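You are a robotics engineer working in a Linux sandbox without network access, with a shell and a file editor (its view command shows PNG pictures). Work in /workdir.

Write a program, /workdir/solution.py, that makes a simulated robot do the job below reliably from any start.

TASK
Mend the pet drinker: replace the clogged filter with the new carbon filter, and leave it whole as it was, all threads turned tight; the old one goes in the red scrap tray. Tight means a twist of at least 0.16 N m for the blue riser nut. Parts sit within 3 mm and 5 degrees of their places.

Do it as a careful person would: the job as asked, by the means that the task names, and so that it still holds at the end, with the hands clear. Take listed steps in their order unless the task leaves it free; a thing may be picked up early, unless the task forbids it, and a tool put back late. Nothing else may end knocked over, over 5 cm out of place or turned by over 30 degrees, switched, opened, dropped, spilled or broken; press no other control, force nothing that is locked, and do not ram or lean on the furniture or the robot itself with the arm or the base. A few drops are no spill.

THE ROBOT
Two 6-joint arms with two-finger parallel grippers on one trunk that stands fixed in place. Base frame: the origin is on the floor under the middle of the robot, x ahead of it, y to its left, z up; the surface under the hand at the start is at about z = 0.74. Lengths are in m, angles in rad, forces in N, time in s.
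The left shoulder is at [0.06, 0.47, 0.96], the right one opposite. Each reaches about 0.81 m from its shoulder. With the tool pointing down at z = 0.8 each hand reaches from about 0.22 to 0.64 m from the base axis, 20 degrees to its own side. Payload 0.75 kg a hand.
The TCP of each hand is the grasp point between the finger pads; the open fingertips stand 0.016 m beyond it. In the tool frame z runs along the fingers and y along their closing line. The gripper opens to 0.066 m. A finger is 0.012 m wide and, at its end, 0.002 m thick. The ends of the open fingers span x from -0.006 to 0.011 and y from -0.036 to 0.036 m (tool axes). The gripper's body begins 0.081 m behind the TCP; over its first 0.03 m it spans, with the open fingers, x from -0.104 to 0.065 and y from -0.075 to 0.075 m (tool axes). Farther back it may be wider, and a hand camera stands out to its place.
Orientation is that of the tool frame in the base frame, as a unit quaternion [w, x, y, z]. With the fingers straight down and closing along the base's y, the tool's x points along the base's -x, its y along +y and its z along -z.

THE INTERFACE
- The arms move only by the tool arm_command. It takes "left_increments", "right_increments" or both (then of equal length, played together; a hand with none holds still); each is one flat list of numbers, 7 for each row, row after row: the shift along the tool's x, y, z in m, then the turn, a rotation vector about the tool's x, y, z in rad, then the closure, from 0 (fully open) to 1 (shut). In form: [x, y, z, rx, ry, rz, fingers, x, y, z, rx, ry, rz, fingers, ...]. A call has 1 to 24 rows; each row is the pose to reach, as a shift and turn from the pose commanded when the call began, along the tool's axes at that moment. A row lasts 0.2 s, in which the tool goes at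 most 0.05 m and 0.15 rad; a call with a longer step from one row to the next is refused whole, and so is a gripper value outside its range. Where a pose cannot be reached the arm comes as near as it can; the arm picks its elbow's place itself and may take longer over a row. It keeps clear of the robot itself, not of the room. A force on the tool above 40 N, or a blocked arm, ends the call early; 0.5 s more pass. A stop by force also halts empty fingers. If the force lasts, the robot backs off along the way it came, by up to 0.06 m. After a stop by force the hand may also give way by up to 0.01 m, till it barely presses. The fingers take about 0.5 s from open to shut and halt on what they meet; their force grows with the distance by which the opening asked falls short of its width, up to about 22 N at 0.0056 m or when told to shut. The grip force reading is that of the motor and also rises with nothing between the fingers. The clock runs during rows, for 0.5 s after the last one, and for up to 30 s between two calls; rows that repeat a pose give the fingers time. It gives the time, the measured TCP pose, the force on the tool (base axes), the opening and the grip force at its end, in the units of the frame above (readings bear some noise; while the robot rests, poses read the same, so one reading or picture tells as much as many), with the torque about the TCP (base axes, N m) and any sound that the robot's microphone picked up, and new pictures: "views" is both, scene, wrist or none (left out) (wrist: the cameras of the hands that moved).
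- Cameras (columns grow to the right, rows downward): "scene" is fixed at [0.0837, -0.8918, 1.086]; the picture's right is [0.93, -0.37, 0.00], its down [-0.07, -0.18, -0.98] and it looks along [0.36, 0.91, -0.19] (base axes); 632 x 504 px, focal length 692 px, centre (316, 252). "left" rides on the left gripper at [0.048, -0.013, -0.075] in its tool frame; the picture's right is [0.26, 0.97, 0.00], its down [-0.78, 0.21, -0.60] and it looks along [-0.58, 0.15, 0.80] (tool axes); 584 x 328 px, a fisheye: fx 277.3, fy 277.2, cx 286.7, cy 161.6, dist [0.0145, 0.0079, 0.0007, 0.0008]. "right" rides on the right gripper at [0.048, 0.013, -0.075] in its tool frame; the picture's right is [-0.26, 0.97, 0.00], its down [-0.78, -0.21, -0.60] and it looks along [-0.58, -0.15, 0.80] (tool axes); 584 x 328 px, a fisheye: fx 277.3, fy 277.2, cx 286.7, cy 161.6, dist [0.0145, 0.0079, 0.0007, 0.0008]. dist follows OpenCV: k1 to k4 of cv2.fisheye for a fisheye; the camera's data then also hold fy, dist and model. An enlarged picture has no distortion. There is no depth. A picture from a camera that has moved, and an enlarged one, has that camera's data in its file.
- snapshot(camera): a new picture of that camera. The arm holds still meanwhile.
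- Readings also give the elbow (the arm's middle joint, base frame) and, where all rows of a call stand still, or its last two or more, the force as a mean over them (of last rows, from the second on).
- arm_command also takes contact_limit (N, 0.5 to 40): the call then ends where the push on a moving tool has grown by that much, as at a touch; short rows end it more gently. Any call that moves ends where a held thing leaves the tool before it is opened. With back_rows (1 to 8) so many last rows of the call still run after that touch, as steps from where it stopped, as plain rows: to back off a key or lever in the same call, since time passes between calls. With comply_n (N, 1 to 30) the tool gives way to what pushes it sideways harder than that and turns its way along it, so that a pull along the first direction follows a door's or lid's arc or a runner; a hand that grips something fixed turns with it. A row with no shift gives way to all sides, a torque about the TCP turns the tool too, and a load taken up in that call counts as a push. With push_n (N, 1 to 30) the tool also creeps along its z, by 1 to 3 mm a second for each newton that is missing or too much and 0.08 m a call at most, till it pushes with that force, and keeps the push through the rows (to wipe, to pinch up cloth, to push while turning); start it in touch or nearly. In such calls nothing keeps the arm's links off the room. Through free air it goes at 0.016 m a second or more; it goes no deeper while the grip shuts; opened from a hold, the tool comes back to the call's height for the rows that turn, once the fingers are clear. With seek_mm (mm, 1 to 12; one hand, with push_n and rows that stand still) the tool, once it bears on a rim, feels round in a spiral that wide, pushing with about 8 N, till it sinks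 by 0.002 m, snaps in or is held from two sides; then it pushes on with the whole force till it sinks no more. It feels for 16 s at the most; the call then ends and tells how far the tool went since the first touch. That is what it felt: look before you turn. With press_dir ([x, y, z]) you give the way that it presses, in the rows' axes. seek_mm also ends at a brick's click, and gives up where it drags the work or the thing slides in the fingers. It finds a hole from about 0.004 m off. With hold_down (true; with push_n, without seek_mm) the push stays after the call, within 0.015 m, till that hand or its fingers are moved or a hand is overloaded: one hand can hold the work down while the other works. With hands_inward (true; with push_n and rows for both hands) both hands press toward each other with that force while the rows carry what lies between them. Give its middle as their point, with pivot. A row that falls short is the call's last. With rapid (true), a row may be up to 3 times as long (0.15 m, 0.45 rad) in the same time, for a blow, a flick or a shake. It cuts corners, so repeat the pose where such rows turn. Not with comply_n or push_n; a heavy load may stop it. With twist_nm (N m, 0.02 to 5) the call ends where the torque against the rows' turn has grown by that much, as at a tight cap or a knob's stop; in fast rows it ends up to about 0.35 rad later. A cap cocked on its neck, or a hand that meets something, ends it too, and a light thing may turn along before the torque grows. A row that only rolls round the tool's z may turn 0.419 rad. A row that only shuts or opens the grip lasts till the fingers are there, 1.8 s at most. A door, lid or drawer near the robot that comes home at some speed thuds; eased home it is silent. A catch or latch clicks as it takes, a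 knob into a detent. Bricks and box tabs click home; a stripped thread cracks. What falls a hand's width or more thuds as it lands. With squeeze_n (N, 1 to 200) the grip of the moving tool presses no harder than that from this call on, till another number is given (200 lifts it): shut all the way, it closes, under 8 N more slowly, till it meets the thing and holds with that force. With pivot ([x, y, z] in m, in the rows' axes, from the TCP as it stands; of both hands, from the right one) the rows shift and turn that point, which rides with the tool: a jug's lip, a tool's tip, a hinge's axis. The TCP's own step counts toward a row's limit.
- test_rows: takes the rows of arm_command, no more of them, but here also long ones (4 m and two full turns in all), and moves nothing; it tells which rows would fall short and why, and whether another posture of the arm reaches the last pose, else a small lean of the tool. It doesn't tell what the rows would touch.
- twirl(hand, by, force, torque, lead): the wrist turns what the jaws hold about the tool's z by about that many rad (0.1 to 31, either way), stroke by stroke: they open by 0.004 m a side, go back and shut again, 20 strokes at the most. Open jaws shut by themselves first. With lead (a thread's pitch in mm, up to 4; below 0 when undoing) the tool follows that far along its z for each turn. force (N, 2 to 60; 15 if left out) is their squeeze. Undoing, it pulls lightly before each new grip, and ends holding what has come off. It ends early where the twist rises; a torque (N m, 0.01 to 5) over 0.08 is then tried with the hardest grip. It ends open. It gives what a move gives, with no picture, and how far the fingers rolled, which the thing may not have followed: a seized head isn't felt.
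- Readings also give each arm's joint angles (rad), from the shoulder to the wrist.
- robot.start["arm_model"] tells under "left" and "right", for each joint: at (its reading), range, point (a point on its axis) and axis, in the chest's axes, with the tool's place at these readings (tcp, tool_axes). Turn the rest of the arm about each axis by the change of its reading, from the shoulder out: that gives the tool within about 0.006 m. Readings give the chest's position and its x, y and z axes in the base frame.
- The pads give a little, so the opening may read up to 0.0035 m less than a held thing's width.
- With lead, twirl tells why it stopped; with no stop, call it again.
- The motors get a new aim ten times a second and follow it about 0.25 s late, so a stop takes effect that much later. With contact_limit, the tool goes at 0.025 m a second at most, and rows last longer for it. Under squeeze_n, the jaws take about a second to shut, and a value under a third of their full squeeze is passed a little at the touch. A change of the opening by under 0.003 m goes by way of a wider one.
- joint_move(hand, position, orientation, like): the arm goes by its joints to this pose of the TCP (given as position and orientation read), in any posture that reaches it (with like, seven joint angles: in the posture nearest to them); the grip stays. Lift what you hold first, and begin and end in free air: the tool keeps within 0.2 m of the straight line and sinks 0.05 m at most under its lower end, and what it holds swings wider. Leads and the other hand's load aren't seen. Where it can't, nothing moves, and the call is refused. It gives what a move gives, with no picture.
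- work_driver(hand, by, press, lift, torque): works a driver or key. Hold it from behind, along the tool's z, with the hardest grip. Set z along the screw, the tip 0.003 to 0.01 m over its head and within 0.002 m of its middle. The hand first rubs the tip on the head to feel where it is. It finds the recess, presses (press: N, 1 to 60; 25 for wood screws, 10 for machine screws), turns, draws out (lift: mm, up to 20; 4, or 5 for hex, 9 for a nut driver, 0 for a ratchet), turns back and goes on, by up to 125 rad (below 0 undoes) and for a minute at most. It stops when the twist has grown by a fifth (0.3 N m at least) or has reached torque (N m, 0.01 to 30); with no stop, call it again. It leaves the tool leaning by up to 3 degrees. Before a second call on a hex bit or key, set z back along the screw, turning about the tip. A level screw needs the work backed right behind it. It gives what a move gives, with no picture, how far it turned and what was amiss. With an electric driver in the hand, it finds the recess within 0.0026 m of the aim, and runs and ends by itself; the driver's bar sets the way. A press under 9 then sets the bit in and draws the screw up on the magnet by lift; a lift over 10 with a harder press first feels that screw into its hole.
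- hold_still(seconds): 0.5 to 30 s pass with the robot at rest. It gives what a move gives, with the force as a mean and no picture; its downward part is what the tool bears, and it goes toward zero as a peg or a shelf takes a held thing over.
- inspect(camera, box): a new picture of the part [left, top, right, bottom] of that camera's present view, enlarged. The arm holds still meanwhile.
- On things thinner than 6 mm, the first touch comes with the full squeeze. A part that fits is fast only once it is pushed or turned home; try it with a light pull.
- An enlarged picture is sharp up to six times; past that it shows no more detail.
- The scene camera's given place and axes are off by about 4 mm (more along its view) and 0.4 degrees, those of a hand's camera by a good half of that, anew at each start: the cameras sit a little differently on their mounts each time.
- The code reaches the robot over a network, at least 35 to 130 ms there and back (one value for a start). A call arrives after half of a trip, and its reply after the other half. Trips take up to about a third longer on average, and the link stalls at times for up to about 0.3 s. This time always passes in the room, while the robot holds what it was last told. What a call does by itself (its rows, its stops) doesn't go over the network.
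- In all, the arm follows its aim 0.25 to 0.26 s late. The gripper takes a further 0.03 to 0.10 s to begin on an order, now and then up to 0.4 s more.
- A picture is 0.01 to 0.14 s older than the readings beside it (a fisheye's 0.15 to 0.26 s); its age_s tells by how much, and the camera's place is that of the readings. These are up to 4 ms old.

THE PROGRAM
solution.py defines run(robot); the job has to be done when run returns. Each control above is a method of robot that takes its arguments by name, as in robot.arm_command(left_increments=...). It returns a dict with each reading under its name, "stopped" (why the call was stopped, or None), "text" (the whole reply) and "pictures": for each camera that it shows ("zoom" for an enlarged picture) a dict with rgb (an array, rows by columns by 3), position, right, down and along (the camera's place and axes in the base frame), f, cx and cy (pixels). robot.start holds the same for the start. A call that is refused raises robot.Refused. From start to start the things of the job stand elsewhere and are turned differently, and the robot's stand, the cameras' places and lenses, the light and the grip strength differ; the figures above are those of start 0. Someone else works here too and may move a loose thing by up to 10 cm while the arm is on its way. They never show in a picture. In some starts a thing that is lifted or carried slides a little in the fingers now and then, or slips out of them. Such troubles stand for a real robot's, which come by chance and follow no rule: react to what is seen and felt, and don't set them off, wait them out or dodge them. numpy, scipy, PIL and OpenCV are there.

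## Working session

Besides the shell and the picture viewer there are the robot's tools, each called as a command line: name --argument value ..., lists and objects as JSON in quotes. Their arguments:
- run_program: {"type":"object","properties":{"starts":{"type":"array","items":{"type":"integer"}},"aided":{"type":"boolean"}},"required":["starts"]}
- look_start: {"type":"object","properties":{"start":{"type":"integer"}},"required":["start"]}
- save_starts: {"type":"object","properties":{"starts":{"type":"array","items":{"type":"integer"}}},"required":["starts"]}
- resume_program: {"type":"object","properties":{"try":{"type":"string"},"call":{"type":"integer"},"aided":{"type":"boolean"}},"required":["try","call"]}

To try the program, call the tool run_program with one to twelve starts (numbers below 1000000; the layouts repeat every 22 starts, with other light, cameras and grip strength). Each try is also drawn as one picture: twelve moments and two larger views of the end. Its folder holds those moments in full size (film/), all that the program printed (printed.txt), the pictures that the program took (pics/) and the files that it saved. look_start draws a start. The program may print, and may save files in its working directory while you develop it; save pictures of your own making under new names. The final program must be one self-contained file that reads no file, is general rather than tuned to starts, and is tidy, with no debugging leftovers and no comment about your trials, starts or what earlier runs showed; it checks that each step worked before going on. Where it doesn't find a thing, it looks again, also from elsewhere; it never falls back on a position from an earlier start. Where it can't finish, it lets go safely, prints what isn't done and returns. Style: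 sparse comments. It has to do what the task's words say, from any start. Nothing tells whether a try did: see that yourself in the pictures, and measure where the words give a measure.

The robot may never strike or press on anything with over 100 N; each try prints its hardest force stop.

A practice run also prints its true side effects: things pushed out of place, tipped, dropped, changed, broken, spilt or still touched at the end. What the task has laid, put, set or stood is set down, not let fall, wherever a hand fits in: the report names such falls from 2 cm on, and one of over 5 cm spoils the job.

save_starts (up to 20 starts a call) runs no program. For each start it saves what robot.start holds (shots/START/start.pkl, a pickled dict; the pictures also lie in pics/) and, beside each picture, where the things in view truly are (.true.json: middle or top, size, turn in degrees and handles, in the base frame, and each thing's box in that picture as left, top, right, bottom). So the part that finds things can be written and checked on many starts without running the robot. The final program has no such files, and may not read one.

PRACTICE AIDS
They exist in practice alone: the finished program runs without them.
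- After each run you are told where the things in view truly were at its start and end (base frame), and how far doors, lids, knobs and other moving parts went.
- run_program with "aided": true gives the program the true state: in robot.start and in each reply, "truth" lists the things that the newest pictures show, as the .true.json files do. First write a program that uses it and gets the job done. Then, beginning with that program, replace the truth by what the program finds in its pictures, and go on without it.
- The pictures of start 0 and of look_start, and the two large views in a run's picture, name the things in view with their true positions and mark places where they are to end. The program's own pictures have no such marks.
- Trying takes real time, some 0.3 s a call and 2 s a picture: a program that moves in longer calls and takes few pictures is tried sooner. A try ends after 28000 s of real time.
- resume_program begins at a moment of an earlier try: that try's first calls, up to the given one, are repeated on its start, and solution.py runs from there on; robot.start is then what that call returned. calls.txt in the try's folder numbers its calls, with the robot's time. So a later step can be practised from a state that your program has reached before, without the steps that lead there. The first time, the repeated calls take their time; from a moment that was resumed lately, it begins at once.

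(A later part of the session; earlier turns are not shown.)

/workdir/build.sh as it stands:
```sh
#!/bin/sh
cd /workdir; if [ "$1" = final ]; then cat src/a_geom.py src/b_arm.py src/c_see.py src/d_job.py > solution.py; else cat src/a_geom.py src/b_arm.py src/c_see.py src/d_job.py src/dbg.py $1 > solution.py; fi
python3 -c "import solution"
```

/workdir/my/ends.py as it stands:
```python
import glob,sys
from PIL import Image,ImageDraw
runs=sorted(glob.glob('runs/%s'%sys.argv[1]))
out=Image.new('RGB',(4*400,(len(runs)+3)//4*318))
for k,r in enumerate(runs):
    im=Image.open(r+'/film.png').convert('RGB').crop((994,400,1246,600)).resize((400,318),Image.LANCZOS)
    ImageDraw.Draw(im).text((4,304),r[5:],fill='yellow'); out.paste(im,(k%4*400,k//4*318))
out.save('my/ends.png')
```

run_program --starts '[66049,66055,66059,66064]' --aided true

```text
start 66049: the program ran to its end; ended at 604 s after 336 calls; force stops 0; side effects: none; picture: runs/043_start66049/film.png
truly, at the start (base frame, m): carbon filter middle [0.32, -0.105, 0.76], turned -101.0 degrees; steel hair sieve middle [0.48, 0.152, 0.832], turned -90.0 degrees; white drinking dish middle [0.48, 0.152, 0.851], turned -90.0 degrees; green leaf spout middle [0.48, 0.152, 0.88], turned -90.0 degrees; blue riser nut middle [0.48, 0.152, 0.866], turned -90.0 degrees; orange spout cap middle [0.48, 0.152, 0.896], turned -90.0 degrees; drinker scrap top [0.525, -0.158, 0.753], turned -90.0 degrees; pet drinker tank middle [0.48, 0.152, 0.822], turned -90.0 degrees; grey drinker board middle [0.45, 0.152, 0.744], turned -90.0 degrees; red scrap tray middle [0.525, -0.158, 0.764], turned -90.0 degrees
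truly, at the end (base frame, m): carbon filter middle [0.32, -0.105, 0.76], turned -101.0 degrees; steel hair sieve middle [0.48, 0.152, 0.832], turned -90.0 degrees; white drinking dish middle [0.48, 0.152, 0.851], turned -90.0 degrees; green leaf spout middle [0.48, 0.152, 0.88], turned -90.0 degrees; blue riser nut middle [0.48, 0.152, 0.866], turned -90.0 degrees; orange spout cap middle [0.48, 0.152, 0.896], turned 67.0 degrees; drinker scrap top [0.525, -0.158, 0.753], turned -90.0 degrees; pet drinker tank middle [0.48, 0.152, 0.822], turned -90.0 degrees; red scrap tray middle [0.525, -0.158, 0.764], turned -90.0 degrees; grey drinker board middle [0.45, 0.152, 0.744], turned -90.0 degrees
[tilt 96] ok 0.896 80s [tilt 180] ok 0.896 114s [tilt 96] ok 0.896 62s The drinker is mended.

start 66055: the program ran to its end; ended at 684 s after 380 calls; force stops 0; side effects: none; picture: runs/043_start66055/film.png
truly, at the start (base frame, m): carbon filter middle [0.27, -0.082, 0.76], turned -171.0 degrees; white drinking dish middle [0.43, 0.102, 0.851], turned -90.0 degrees; green leaf spout middle [0.43, 0.102, 0.88], turned -90.0 degrees; orange spout cap middle [0.43, 0.102, 0.896], turned -90.0 degrees; drinker scrap top [0.475, -0.208, 0.753], turned -90.0 degrees; pet drinker tank middle [0.43, 0.102, 0.822], turned -90.0 degrees; grey drinker board middle [0.4, 0.102, 0.744], turned -90.0 degrees; red scrap tray middle [0.475, -0.208, 0.764], turned -90.0 degrees; pet drinker leaflet middle [0.69, 0.102, 0.873], turned -90.0 degrees
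truly, at the end (base frame, m): carbon filter middle [0.27, -0.082, 0.76], turned -171.0 degrees; white drinking dish middle [0.43, 0.102, 0.851], turned -90.0 degrees; green leaf spout middle [0.43, 0.102, 0.88], turned -90.0 degrees; orange spout cap middle [0.43, 0.102, 0.896], turned -12.0 degrees; drinker scrap top [0.475, -0.208, 0.753], turned -90.0 degrees; red scrap tray middle [0.475, -0.208, 0.764], turned -90.0 degrees; pet drinker tank middle [0.43, 0.102, 0.822], turned -90.0 degrees; grey drinker board middle [0.4, 0.102, 0.744], turned -90.0 degrees
[tilt 96] ok 0.896 87s [tilt 180] the cap slipped out of the fingers: trying again
ok 0.896 158s [tilt 96] ok 0.896 79s The drinker is mended.

start 66059: the program ran to its end; ended at 644 s after 360 calls; force stops 0; side effects: none; picture: runs/043_start66059/film.png
truly, at the start (base frame, m): carbon filter middle [0.312, -0.067, 0.76], turned 104.0 degrees; steel hair sieve middle [0.43, 0.052, 0.832], turned -90.0 degrees; white drinking dish middle [0.43, 0.052, 0.851], turned -90.0 degrees; green leaf spout middle [0.43, 0.052, 0.88], turned -90.0 degrees; blue riser nut middle [0.43, 0.052, 0.866], turned -90.0 degrees; orange spout cap middle [0.43, 0.052, 0.896], turned -90.0 degrees; drinker scrap top [0.475, -0.258, 0.753], turned -90.0 degrees; pet drinker tank middle [0.43, 0.052, 0.822], turned -90.0 degrees; grey drinker board middle [0.4, 0.052, 0.744], turned -90.0 degrees; red scrap tray middle [0.475, -0.258, 0.764], turned -90.0 degrees; pet drinker leaflet middle [0.69, 0.052, 0.873], turned -90.0 degrees
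truly, at the end (base frame, m): carbon filter middle [0.312, -0.067, 0.76], turned 104.0 degrees; steel hair sieve middle [0.43, 0.052, 0.832], turned -90.0 degrees; white drinking dish middle [0.43, 0.052, 0.851], turned -90.0 degrees; green leaf spout middle [0.431, 0.052, 0.88], turned -89.0 degrees; blue riser nut middle [0.43, 0.052, 0.866], turned -89.0 degrees; orange spout cap middle [0.43, 0.052, 0.896], turned 60.0 degrees; drinker scrap top [0.475, -0.258, 0.753], turned -90.0 degrees; red scrap tray middle [0.475, -0.258, 0.764], turned -90.0 degrees; pet drinker tank middle [0.43, 0.052, 0.822], turned -90.0 degrees
[tilt 96] ok 0.896 69s [tilt 180] ok 0.896 126s [tilt 96] ok 0.896 85s The drinker is mended.

start 66064: the program ran to its end; ended at 696 s after 359 calls; force stops 0; side effects: none; picture: runs/043_start66064/film.png
truly, at the start (base frame, m): carbon filter middle [0.3, -0.049, 0.76], turned 84.0 degrees; white drinking dish middle [0.43, 0.052, 0.851], turned -90.0 degrees; green leaf spout middle [0.43, 0.052, 0.88], turned -90.0 degrees; blue riser nut middle [0.43, 0.052, 0.866], turned -90.0 degrees; orange spout cap middle [0.43, 0.052, 0.896], turned -90.0 degrees; clogged filter middle [0.43, 0.052, 0.818], turned -90.0 degrees; drinker scrap top [0.475, -0.258, 0.753], turned -90.0 degrees; pet drinker tank middle [0.43, 0.052, 0.822], turned -90.0 degrees; grey drinker board middle [0.4, 0.052, 0.744], turned -90.0 degrees; red scrap tray middle [0.475, -0.258, 0.764], turned -90.0 degrees; pet drinker leaflet middle [0.69, 0.052, 0.873], turned -90.0 degrees
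truly, at the end (base frame, m): carbon filter middle [0.3, -0.049, 0.76], turned 85.0 degrees; white drinking dish middle [0.43, 0.052, 0.851], turned -90.0 degrees; green leaf spout middle [0.43, 0.051, 0.88], turned -89.0 degrees; orange spout cap middle [0.43, 0.052, 0.896], turned 7.0 degrees; drinker scrap top [0.475, -0.258, 0.753], turned -90.0 degrees; red scrap tray middle [0.475, -0.258, 0.764], turned -90.0 degrees; pet drinker tank middle [0.43, 0.052, 0.822], turned -90.0 degrees
[tilt 96] ok 0.896 102s [tilt 180] ok 0.896 127s [tilt 96] ok 0.896 96s The drinker is mended.
```

```bash
cd /workdir && ./build.sh final && cp solution.py my/final_044.py && rm -rf my/src_044 && cp -r src my/src_044 && grep -nE "open\(|pickle|truth|RATIO|print\(|#" solution.py; wc -l solution.py; python3 -m pyflakes solution.py 2>&1 | head; sed -n 1,135p solution.py; export OMP_NUM_THREADS=1; timeout 400 python3 my/mock.py 0 7 15 2>&1 | tail -8 | cut -c1-200
```

```text
137:ELBOW_STEP = 0.05  # An elbow that bends faster lets the hand dip.
138:# Outline of the fingertips in the left hand's camera, from each finger's inner face, in mm.
372:        if self.q[2] < 0.55:  # A nearly straight arm takes a moment to come to rest.
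429:CAP_MIDDLE, CAP_TILT = 0.01, np.radians(96)  # How the cap lies on its side.
689:# The drinker's board, and the places on it that are tried first, from the drinker's axis.
713:    # Room to move
786:                if arm.joints_for(p - farther, R, arm.zero)[4] > 0.2:  # A straight wrist spins about.
819:    # Looking
967:    # Handling
1045:    # The nut
1066:        if z > NUT.seat:  # A nut that has fallen on its thread binds unless it is first turned in a little.
1123:                arm.roll(-0.18, step=0.045)  # The reading is rough, so this leaves a margin.
1133:    # The steps of the job
1177:                if NEW not in self.stack:  # There is more room once the new filter is in.
1311:                print(f'{setback}: trying again')
1326:            print('The drinker has been pushed from its place and is not put back.')
1344:        print(f'Not finished, as {reason}. Not done: {", ".join(steps) or "moving the hands clear"}.')
1351:        print('The drinker is mended.')
1353 solution.py
python3.13: No module named pyflakes
"""Mends the pet drinker: takes it apart, swaps the filter and puts it together again."""
from contextlib import suppress
from itertools import chain, islice, product, repeat

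import cv2
import numpy as np
from scipy.ndimage import map_coordinates, maximum_filter1d
from scipy.optimize import least_squares
from scipy.spatial.transform import Rotation

MM = 1e-3
UP = np.array([0.0, 0.0, 1.0])
DOWN = np.diag([-1.0, 1.0, -1.0])
TIP = 16 * MM
FULL_OPENING = 66 * MM
CLOSE_UP, WIDE = [150, 0, 430, 240], [110, 0, 470, 230]


class Trouble(Exception):
    """The job cannot go on."""


class Setback(Trouble):
    """A step went wrong and may be tried again."""


class Slip(Setback):
    """The held part has left the fingers."""


def rot(vector):
    return Rotation.from_rotvec(vector).as_matrix()


def rotvec(matrix):
    return Rotation.from_matrix(matrix).as_rotvec()


def orthonormal(matrix):
    u, _, v = np.linalg.svd(matrix)
    return u @ v


def wrap(angle, period=2 * np.pi):
    return (angle + period / 2) % period - period / 2


def flat(a, b):
    return float(np.hypot(a[0] - b[0], a[1] - b[1]))


def at(place, z):
    return np.array([place[0], place[1], z])


def circle(radius, z, count=48, phase=0.0):
    a = phase + np.arange(count) * 2 * np.pi / count
    return np.c_[radius * np.cos(a), radius * np.sin(a), np.full(count, z)]


def camera_axes(picture):
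    return orthonormal(np.array([picture['right'], picture['down'], picture['along']]).T)


class View:
    """A picture together with the pose of its camera."""

    def __init__(self, picture, R=None, t=None):
        self.rgb = np.asarray(picture['rgb'])
        self.R = camera_axes(picture) if R is None else R
        self.t = np.array(picture['position']) if t is None else t
        self.f = np.array([picture['f'], picture.get('fy', picture['f'])])
        self.c = np.array([picture['cx'], picture['cy']])
        self.dist = picture.get('dist')
        self.smooth = cv2.GaussianBlur(self.rgb.astype(np.float32), (0, 0), 0.7)
        self.grey = cv2.cvtColor(self.rgb, cv2.COLOR_RGB2GRAY).astype(np.float32)
        self.clear = np.pad(np.ones(np.array(self.grey.shape) - 8, np.uint8), 4)

    def _stretch(self, theta):
        return 1 + sum(k * theta ** (2 * i + 2) for i, k in enumerate(self.dist))

    def project(self, points):
        X = (np.asarray(points) - self.t) @ self.R
        if self.dist is None:
            return X[..., :2] / np.maximum(X[..., 2:], 1e-4) * self.f + self.c
        r = np.linalg.norm(X[..., :2], axis=-1, keepdims=True) + 1e-12
        theta = np.arctan2(r, X[..., 2:])
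        return X[..., :2] / r * theta * self._stretch(theta) * self.f + self.c

    def on_level(self, uv, z):
        xy = (np.asarray(uv, float) - self.c) / self.f
        if self.dist is not None:
            d = theta = np.linalg.norm(xy, axis=-1, keepdims=True) + 1e-12
            for _ in range(8):
                theta = d / self._stretch(theta)
            xy = xy / d * np.tan(np.minimum(theta, 1.5))
        ray = np.concatenate([xy, np.ones_like(xy[..., :1])], -1) @ self.R.T
        return self.t + ray * (z - self.t[2]) / np.minimum(ray[..., 2:], -1e-3)

    def hide(self, corners):
        hull = cv2.convexHull(np.clip(self.project(corners), -9000, 9000).astype(np.int32))
        cv2.fillConvexPoly(self.clear, hull, 0)
        cv2.polylines(self.clear, [hull], True, 0, 13)

    def shows(self, uv):
        return sample(self.clear, uv) > 0

    def scale(self, point):
        """Pixels to the metre at that point."""
        return self.f[0] / np.linalg.norm(point - self.t)


def sample(image, uv):
    return map_coordinates(image, [uv[..., 1], uv[..., 0]], order=1, mode='nearest')


def find_edges(image, uv, normals, reach):
    """The offset and the strength of the steepest fall (in colour: change) of the image along each normal."""
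    steps = np.arange(-reach - 1.5, reach + 1.51, 0.5)
    lines = uv[:, None] + steps[None, :, None] * normals[:, None]
    profile = np.array([sample(channel, lines) for channel in cv2.split(image)])
    fall = profile[..., :-4] - profile[..., 4:]
    fall = fall[0] if len(fall) == 1 else np.linalg.norm(fall, axis=0)
    steps = steps[2:-2]
    k = np.argmax((fall * (1 - 0.4 * (steps / reach) ** 2))[:, 1:-1], axis=1) + 1
    a, b, c = (fall[np.arange(len(k)), k + i] for i in (-1, 0, 1))
    return steps[k] + 0.5 * np.clip(0.5 * (c - a) / np.maximum(2 * b - a - c, 1e-6), -1, 1), b


def unit_normals(tangents):
    n = np.c_[tangents[:, 1], -tangents[:, 0]]
    return n / (np.linalg.norm(n, axis=1, keepdims=True) + 1e-9)


JOINTS = [0, 1, 3, 4, 5, 6]
== 7 tank [0.43  0.052] new [-0.113 -0.144]
The drinker is mended.
   cap[-111, 329] 70 leaf[-39, 346] 104 nut[41, 346] 223 dish[41, 210] 254 siev[-128, 197] 288 clog[-166, -31] 321 clog[45, -310] 370 new [0, 0] 441 siev[0, 0] 487 dish[0, 0] 528 nut[0, 0] 697 leaf[0,
   calls 384 pics 75 t 804 cpu 5 [] {'right': (np.float64(0.91), 'scrap clogged filter'), 'left': (np.float64(0.47), 'remove cap')}
== 15 tank [0.43  0.052] new [-0.118 -0.119]
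The drinker is mended.
   cap[-111, 329] 70 leaf[-39, 346] 105 nut[41, 346] 224 dish[41, 210] 255 siev[-128, 197] 289 clog[-156, -1] 323 clog[45, -310] 378 new [0, 0] 447 siev[0, 0] 493 dish[0, 0] 533 nut[0, 0] 703 leaf[0, 
   calls 387 pics 75 t 810 cpu 6 [] {'right': (np.float64(0.77), ''), 'left': (np.float64(0.47), 'remove cap')}
```

run_program --starts '[66068,66069,66070,66071,66072,66073,66074,66075,66076,66077,66078,66079]'

```text
start 66068: the program ran to its end; ended at 790 s after 395 calls; force stops 0; side effects: none; picture: runs/044_start66068/film.png
truly, at the start (base frame, m): carbon filter middle [0.296, -0.009, 0.76], turned 158.0 degrees; white drinking dish middle [0.43, 0.102, 0.851], turned -90.0 degrees; green leaf spout middle [0.43, 0.102, 0.88], turned -90.0 degrees; orange spout cap middle [0.43, 0.102, 0.896], turned -90.0 degrees; drinker scrap top [0.475, -0.208, 0.753], turned -90.0 degrees; pet drinker tank middle [0.43, 0.102, 0.822], turned -90.0 degrees; grey drinker board middle [0.4, 0.102, 0.744], turned -90.0 degrees; red scrap tray middle [0.475, -0.208, 0.764], turned -90.0 degrees
truly, at the end (base frame, m): carbon filter middle [0.427, 0.099, 0.818], turned 137.0 degrees; white drinking dish middle [0.427, 0.099, 0.851], turned -94.0 degrees; green leaf spout middle [0.426, 0.099, 0.88], turned -95.0 degrees; orange spout cap middle [0.427, 0.099, 0.896], turned -91.0 degrees; clogged filter middle [0.476, -0.209, 0.764], turned -129.0 degrees; drinker scrap top [0.475, -0.208, 0.753], turned -90.0 degrees; red scrap tray middle [0.475, -0.208, 0.764], turned -90.0 degrees; pet drinker tank middle [0.427, 0.099, 0.822], turned -92.0 degrees; grey drinker board middle [0.4, 0.102, 0.744], turned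 -90.0 degrees
The drinker is mended.

start 66069: the program ran to its end; ended at 766 s after 407 calls; force stops 0; side effects: none; picture: runs/044_start66069/film.png
truly, at the start (base frame, m): carbon filter middle [0.311, 0.045, 0.76], turned 132.0 degrees; steel hair sieve middle [0.48, 0.202, 0.832], turned -90.0 degrees; white drinking dish middle [0.48, 0.202, 0.851], turned -90.0 degrees; green leaf spout middle [0.48, 0.202, 0.88], turned -90.0 degrees; orange spout cap middle [0.48, 0.202, 0.896], turned -90.0 degrees; clogged filter middle [0.48, 0.202, 0.818], turned -90.0 degrees; drinker scrap top [0.525, -0.108, 0.753], turned -90.0 degrees; red scrap tray middle [0.525, -0.108, 0.764], turned -90.0 degrees; pet drinker tank middle [0.48, 0.202, 0.822], turned -90.0 degrees; grey drinker board middle [0.45, 0.202, 0.744], turned -90.0 degrees
truly, at the end (base frame, m): carbon filter middle [0.48, 0.202, 0.818], turned 146.0 degrees; white drinking dish middle [0.481, 0.201, 0.851], turned -93.0 degrees; green leaf spout middle [0.481, 0.201, 0.88], turned -92.0 degrees; orange spout cap middle [0.48, 0.201, 0.896], turned -90.0 degrees; clogged filter middle [0.526, -0.109, 0.764], turned -107.0 degrees; drinker scrap top [0.525, -0.108, 0.753], turned -90.0 degrees; pet drinker tank middle [0.48, 0.201, 0.822], turned -91.0 degrees; grey drinker board middle [0.45, 0.202, 0.744], turned -90.0 degrees; red scrap tray middle [0.525, -0.108, 0.764], turned -90.0 degrees; pet drinker leaflet middle [0.74, 0.202, 0.873], turned -90.0 degrees
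The drinker is mended.

start 66070: the program ran to its end; ended at 841 s after 441 calls; force stops 0; side effects: none; picture: runs/044_start66070/film.png
truly, at the start (base frame, m): carbon filter middle [0.254, -0.113, 0.76], turned 135.0 degrees; steel hair sieve middle [0.43, 0.052, 0.832], turned -90.0 degrees; white drinking dish middle [0.43, 0.052, 0.851], turned -90.0 degrees; green leaf spout middle [0.43, 0.052, 0.88], turned -90.0 degrees; blue riser nut middle [0.43, 0.052, 0.866], turned -90.0 degrees; orange spout cap middle [0.43, 0.052, 0.896], turned -90.0 degrees; drinker scrap top [0.475, -0.258, 0.753], turned -90.0 degrees; pet drinker tank middle [0.43, 0.052, 0.822], turned -90.0 degrees; grey drinker board middle [0.4, 0.052, 0.744], turned -90.0 degrees; red scrap tray middle [0.475, -0.258, 0.764], turned -90.0 degrees; pet drinker leaflet middle [0.69, 0.052, 0.873], turned -90.0 degrees
truly, at the end (base frame, m): carbon filter middle [0.425, 0.053, 0.818], turned 141.0 degrees; steel hair sieve middle [0.425, 0.053, 0.832], turned -96.0 degrees; white drinking dish middle [0.424, 0.054, 0.851], turned -97.0 degrees; green leaf spout middle [0.425, 0.053, 0.88], turned -96.0 degrees; blue riser nut middle [0.424, 0.054, 0.866], turned 7.0 degrees; orange spout cap middle [0.424, 0.054, 0.896], turned -89.0 degrees; clogged filter middle [0.476, -0.261, 0.764], turned -93.0 degrees; drinker scrap top [0.475, -0.258, 0.753], turned -90.0 degrees; red scrap tray middle [0.475, -0.258, 0.764], turned -90.0 degrees; pet drinker tank middle [0.424, 0.054, 0.822], turned -95.0 degrees
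The drinker is mended.

start 66071: the program ran to its end; ended at 843 s after 451 calls; force stops 0; side effects: none; picture: runs/044_start66071/film.png
truly, at the start (base frame, m): carbon filter middle [0.32, -0.105, 0.76], turned -101.0 degrees; steel hair sieve middle [0.48, 0.152, 0.832], turned -90.0 degrees; white drinking dish middle [0.48, 0.152, 0.851], turned -90.0 degrees; green leaf spout middle [0.48, 0.152, 0.88], turned -90.0 degrees; blue riser nut middle [0.48, 0.152, 0.866], turned -90.0 degrees; orange spout cap middle [0.48, 0.152, 0.896], turned -90.0 degrees; clogged filter middle [0.48, 0.152, 0.818], turned -90.0 degrees; drinker scrap top [0.525, -0.158, 0.753], turned -90.0 degrees; red scrap tray middle [0.525, -0.158, 0.764], turned -90.0 degrees; pet drinker tank middle [0.48, 0.152, 0.822], turned -90.0 degrees; grey drinker board middle [0.45, 0.152, 0.744], turned -90.0 degrees
truly, at the end (base frame, m): carbon filter middle [0.479, 0.153, 0.818], turned -99.0 degrees; steel hair sieve middle [0.479, 0.152, 0.832], turned -91.0 degrees; white drinking dish middle [0.478, 0.153, 0.851], turned -94.0 degrees; green leaf spout middle [0.479, 0.152, 0.88], turned -93.0 degrees; blue riser nut middle [0.479, 0.152, 0.866], turned 4.0 degrees; orange spout cap middle [0.479, 0.152, 0.896], turned -90.0 degrees; clogged filter middle [0.524, -0.154, 0.764], turned -118.0 degrees; drinker scrap top [0.525, -0.158, 0.753], turned -90.0 degrees; pet drinker tank middle [0.479, 0.152, 0.822], turned -91.0 degrees; grey drinker board middle [0.45, 0.152, 0.744], turned -90.0 degrees; red scrap tray middle [0.525, -0.158, 0.764], turned -90.0 degrees
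The drinker is mended.

start 66072: the program ran to its end; ended at 808 s after 423 calls; force stops 0; side effects: none; picture: runs/044_start66072/film.png
truly, at the start (base frame, m): carbon filter middle [0.275, -0.083, 0.76], turned -14.0 degrees; white drinking dish middle [0.43, 0.152, 0.851], turned -90.0 degrees; green leaf spout middle [0.43, 0.152, 0.88], turned -90.0 degrees; orange spout cap middle [0.43, 0.152, 0.896], turned -90.0 degrees; drinker scrap top [0.475, -0.158, 0.753], turned -90.0 degrees; pet drinker tank middle [0.43, 0.152, 0.822], turned -90.0 degrees; grey drinker board middle [0.4, 0.152, 0.744], turned -90.0 degrees; red scrap tray middle [0.475, -0.158, 0.764], turned -90.0 degrees
truly, at the end (base frame, m): carbon filter middle [0.43, 0.151, 0.818], turned -31.0 degrees; white drinking dish middle [0.43, 0.151, 0.851], turned -87.0 degrees; green leaf spout middle [0.429, 0.152, 0.88], turned -92.0 degrees; orange spout cap middle [0.43, 0.152, 0.896], turned -89.0 degrees; clogged filter middle [0.474, -0.155, 0.764], turned -89.0 degrees; drinker scrap top [0.475, -0.158, 0.753], turned -90.0 degrees; pet drinker tank middle [0.43, 0.152, 0.822], turned -90.0 degrees; red scrap tray middle [0.475, -0.158, 0.764], turned -90.0 degrees; grey drinker board middle [0.4, 0.152, 0.744], turned -90.0 degrees; pet drinker leaflet middle [0.69, 0.152, 0.873], turned -90.0 degrees
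the dish slipped out of the fingers: trying again
The drinker is mended.

start 66073: the program ran to its end; ended at 884 s after 440 calls; force stops 0; side effects: none; picture: runs/044_start66073/film.png
truly, at the start (base frame, m): carbon filter middle [0.317, -0.092, 0.76], turned 91.0 degrees; steel hair sieve middle [0.43, 0.052, 0.832], turned -90.0 degrees; white drinking dish middle [0.43, 0.052, 0.851], turned -90.0 degrees; green leaf spout middle [0.43, 0.052, 0.88], turned -90.0 degrees; blue riser nut middle [0.43, 0.052, 0.866], turned -90.0 degrees; orange spout cap middle [0.43, 0.052, 0.896], turned -90.0 degrees; clogged filter middle [0.43, 0.052, 0.818], turned -90.0 degrees; drinker scrap top [0.475, -0.258, 0.753], turned -90.0 degrees; red scrap tray middle [0.475, -0.258, 0.764], turned -90.0 degrees; pet drinker tank middle [0.43, 0.052, 0.822], turned -90.0 degrees; grey drinker board middle [0.4, 0.052, 0.744], turned -90.0 degrees; pet drinker leaflet middle [0.69, 0.052, 0.873], turned -90.0 degrees
truly, at the end (base frame, m): carbon filter middle [0.43, 0.054, 0.818], turned 107.0 degrees; steel hair sieve middle [0.43, 0.054, 0.832], turned -90.0 degrees; white drinking dish middle [0.43, 0.054, 0.851], turned -92.0 degrees; green leaf spout middle [0.428, 0.054, 0.88], turned -92.0 degrees; blue riser nut middle [0.429, 0.054, 0.866], turned 19.0 degrees; orange spout cap middle [0.429, 0.054, 0.896], turned -90.0 degrees; clogged filter middle [0.476, -0.257, 0.764], turned -89.0 degrees; drinker scrap top [0.475, -0.258, 0.753], turned -90.0 degrees; red scrap tray middle [0.475, -0.258, 0.764], turned -90.0 degrees; pet drinker tank middle [0.429, 0.054, 0.822], turned -90.0 degrees
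The drinker is mended.

start 66074: the program ran to its end; ended at 808 s after 411 calls; force stops 0; side effects: none; picture: runs/044_start66074/film.png
truly, at the start (base frame, m): carbon filter middle [0.388, -0.009, 0.76], turned 175.0 degrees; steel hair sieve middle [0.48, 0.152, 0.832], turned -90.0 degrees; white drinking dish middle [0.48, 0.152, 0.851], turned -90.0 degrees; green leaf spout middle [0.48, 0.152, 0.88], turned -90.0 degrees; orange spout cap middle [0.48, 0.152, 0.896], turned -90.0 degrees; clogged filter middle [0.48, 0.152, 0.818], turned -90.0 degrees; drinker scrap top [0.525, -0.158, 0.753], turned -90.0 degrees; pet drinker tank middle [0.48, 0.152, 0.822], turned -90.0 degrees; grey drinker board middle [0.45, 0.152, 0.744], turned -90.0 degrees; red scrap tray middle [0.525, -0.158, 0.764], turned -90.0 degrees; pet drinker leaflet middle [0.74, 0.152, 0.873], turned -90.0 degrees
truly, at the end (base frame, m): carbon filter middle [0.48, 0.151, 0.818], turned 147.0 degrees; white drinking dish middle [0.48, 0.151, 0.851], turned -92.0 degrees; green leaf spout middle [0.479, 0.152, 0.88], turned -92.0 degrees; orange spout cap middle [0.479, 0.151, 0.896], turned -89.0 degrees; clogged filter middle [0.525, -0.155, 0.764], turned -121.0 degrees; drinker scrap top [0.525, -0.158, 0.753], turned -90.0 degrees; pet drinker tank middle [0.479, 0.151, 0.822], turned -90.0 degrees; grey drinker board middle [0.45, 0.152, 0.744], turned -90.0 degrees; red scrap tray middle [0.525, -0.158, 0.764], turned -90.0 degrees
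The drinker is mended.

start 66075: the program ran to its end; ended at 804 s after 427 calls; force stops 0; side effects: none; picture: runs/044_start66075/film.png
truly, at the start (base frame, m): carbon filter middle [0.385, -0.04, 0.76], turned 17.0 degrees; steel hair sieve middle [0.53, 0.202, 0.832], turned -90.0 degrees; white drinking dish middle [0.53, 0.202, 0.851], turned -90.0 degrees; green leaf spout middle [0.53, 0.202, 0.88], turned -90.0 degrees; orange spout cap middle [0.53, 0.202, 0.896], turned -90.0 degrees; clogged filter middle [0.53, 0.202, 0.818], turned -90.0 degrees; drinker scrap top [0.575, -0.108, 0.753], turned -90.0 degrees; pet drinker tank middle [0.53, 0.202, 0.822], turned -90.0 degrees; grey drinker board middle [0.5, 0.202, 0.744], turned -90.0 degrees; red scrap tray middle [0.575, -0.108, 0.764], turned -90.0 degrees
truly, at the end (base frame, m): carbon filter middle [0.53, 0.202, 0.818], turned 17.0 degrees; steel hair sieve middle [0.53, 0.203, 0.832], turned -93.0 degrees; white drinking dish middle [0.53, 0.203, 0.851], turned -93.0 degrees; green leaf spout middle [0.529, 0.202, 0.88], turned -92.0 degrees; orange spout cap middle [0.529, 0.202, 0.896], turned -98.0 degrees; clogged filter middle [0.574, -0.107, 0.764], turned -117.0 degrees; drinker scrap top [0.575, -0.108, 0.753], turned -90.0 degrees; pet drinker tank middle [0.529, 0.202, 0.822], turned -92.0 degrees; grey drinker board middle [0.5, 0.202, 0.744], turned -90.0 degrees; red scrap tray middle [0.575, -0.108, 0.764], turned -90.0 degrees
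The drinker is mended.

start 66076: the program ran to its end; ended at 852 s after 446 calls; force stops 0; side effects: none; picture: runs/044_start66076/film.png
truly, at the start (base frame, m): carbon filter middle [0.342, -0.12, 0.76], turned 16.0 degrees; white drinking dish middle [0.48, 0.102, 0.851], turned -90.0 degrees; green leaf spout middle [0.48, 0.102, 0.88], turned -90.0 degrees; orange spout cap middle [0.48, 0.102, 0.896], turned -90.0 degrees; drinker scrap top [0.525, -0.208, 0.753], turned -90.0 degrees; pet drinker tank middle [0.48, 0.102, 0.822], turned -90.0 degrees; red scrap tray middle [0.525, -0.208, 0.764], turned -90.0 degrees; grey drinker board middle [0.45, 0.102, 0.744], turned -90.0 degrees
truly, at the end (base frame, m): carbon filter middle [0.477, 0.104, 0.818], turned 28.0 degrees; white drinking dish middle [0.478, 0.103, 0.851], turned -90.0 degrees; green leaf spout middle [0.477, 0.104, 0.88], turned -91.0 degrees; orange spout cap middle [0.477, 0.104, 0.896], turned -90.0 degrees; clogged filter middle [0.524, -0.206, 0.764], turned -88.0 degrees; drinker scrap top [0.525, -0.208, 0.753], turned -90.0 degrees; red scrap tray middle [0.525, -0.208, 0.764], turned -90.0 degrees; pet drinker tank middle [0.477, 0.104, 0.822], turned -89.0 degrees; grey drinker board middle [0.45, 0.102, 0.744], turned -90.0 degrees
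The drinker is mended.

start 66077: the program ran to its end; ended at 784 s after 417 calls; force stops 0; side effects: none; picture: runs/044_start66077/film.png
truly, at the start (base frame, m): carbon filter middle [0.27, -0.082, 0.76], turned -171.0 degrees; steel hair sieve middle [0.43, 0.102, 0.832], turned -90.0 degrees; white drinking dish middle [0.43, 0.102, 0.851], turned -90.0 degrees; green leaf spout middle [0.43, 0.102, 0.88], turned -90.0 degrees; orange spout cap middle [0.43, 0.102, 0.896], turned -90.0 degrees; clogged filter middle [0.43, 0.102, 0.818], turned -90.0 degrees; drinker scrap top [0.475, -0.208, 0.753], turned -90.0 degrees; pet drinker tank middle [0.43, 0.102, 0.822], turned -90.0 degrees; red scrap tray middle [0.475, -0.208, 0.764], turned -90.0 degrees; grey drinker board middle [0.4, 0.102, 0.744], turned -90.0 degrees; pet drinker leaflet middle [0.69, 0.102, 0.873], turned -90.0 degrees
truly, at the end (base frame, m): carbon filter middle [0.428, 0.105, 0.818], turned -154.0 degrees; white drinking dish middle [0.428, 0.104, 0.851], turned -95.0 degrees; green leaf spout middle [0.428, 0.105, 0.88], turned -90.0 degrees; orange spout cap middle [0.427, 0.105, 0.896], turned -90.0 degrees; clogged filter middle [0.474, -0.207, 0.764], turned -89.0 degrees; drinker scrap top [0.475, -0.208, 0.753], turned -90.0 degrees; red scrap tray middle [0.475, -0.208, 0.764], turned -90.0 degrees; pet drinker tank middle [0.427, 0.105, 0.822], turned -89.0 degrees; grey drinker board middle [0.4, 0.102, 0.744], turned -90.0 degrees
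the dish slipped out of the fingers: trying again
The drinker is mended.

start 66078: the program ran to its end; ended at 879 s after 465 calls; force stops 0; side effects: none; picture: runs/044_start66078/film.png
truly, at the start (base frame, m): carbon filter middle [0.301, -0.15, 0.76], turned 33.0 degrees; white drinking dish middle [0.43, 0.052, 0.851], turned -90.0 degrees; green leaf spout middle [0.43, 0.052, 0.88], turned -90.0 degrees; blue riser nut middle [0.43, 0.052, 0.866], turned -90.0 degrees; orange spout cap middle [0.43, 0.052, 0.896], turned -90.0 degrees; drinker scrap top [0.475, -0.258, 0.753], turned -90.0 degrees; pet drinker tank middle [0.43, 0.052, 0.822], turned -90.0 degrees; red scrap tray middle [0.475, -0.258, 0.764], turned -90.0 degrees; grey drinker board middle [0.4, 0.052, 0.744], turned -90.0 degrees; pet drinker leaflet middle [0.69, 0.052, 0.873], turned -90.0 degrees
truly, at the end (base frame, m): carbon filter middle [0.435, 0.061, 0.818], turned 40.0 degrees; white drinking dish middle [0.434, 0.061, 0.851], turned -83.0 degrees; green leaf spout middle [0.433, 0.061, 0.88], turned -83.0 degrees; orange spout cap middle [0.434, 0.061, 0.896], turned -91.0 degrees; clogged filter middle [0.478, -0.258, 0.764], turned -92.0 degrees; drinker scrap top [0.475, -0.258, 0.753], turned -90.0 degrees; red scrap tray middle [0.475, -0.258, 0.764], turned -90.0 degrees; pet drinker tank middle [0.434, 0.061, 0.822], turned -82.0 degrees
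The drinker is mended.

start 66079: the program ran to its end; ended at 895 s after 447 calls; force stops 0; side effects: none; picture: runs/044_start66079/film.png
truly, at the start (base frame, m): carbon filter middle [0.384, 0.005, 0.76], turned -95.0 degrees; steel hair sieve middle [0.53, 0.152, 0.832], turned -90.0 degrees; white drinking dish middle [0.53, 0.152, 0.851], turned -90.0 degrees; green leaf spout middle [0.53, 0.152, 0.88], turned -90.0 degrees; blue riser nut middle [0.53, 0.152, 0.866], turned -90.0 degrees; orange spout cap middle [0.53, 0.152, 0.896], turned -90.0 degrees; drinker scrap top [0.575, -0.158, 0.753], turned -90.0 degrees; pet drinker tank middle [0.53, 0.152, 0.822], turned -90.0 degrees; red scrap tray middle [0.575, -0.158, 0.764], turned -90.0 degrees; grey drinker board middle [0.5, 0.152, 0.744], turned -90.0 degrees
truly, at the end (base frame, m): carbon filter middle [0.531, 0.163, 0.818], turned -108.0 degrees; steel hair sieve middle [0.53, 0.162, 0.832], turned -97.0 degrees; white drinking dish middle [0.531, 0.163, 0.851], turned -98.0 degrees; green leaf spout middle [0.53, 0.162, 0.88], turned -97.0 degrees; blue riser nut middle [0.53, 0.163, 0.866], turned -6.0 degrees; orange spout cap middle [0.53, 0.163, 0.896], turned -91.0 degrees; clogged filter middle [0.575, -0.154, 0.764], turned -119.0 degrees; drinker scrap top [0.575, -0.158, 0.753], turned -90.0 degrees; pet drinker tank middle [0.53, 0.163, 0.822], turned -97.0 degrees; grey drinker board middle [0.5, 0.152, 0.744], turned -90.0 degrees; red scrap tray middle [0.575, -0.158, 0.764], turned -90.0 degrees
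The drinker is mended.
```

```bash
cd /workdir && python3 my/ends.py '044_*'
```

```text
(no output)
```

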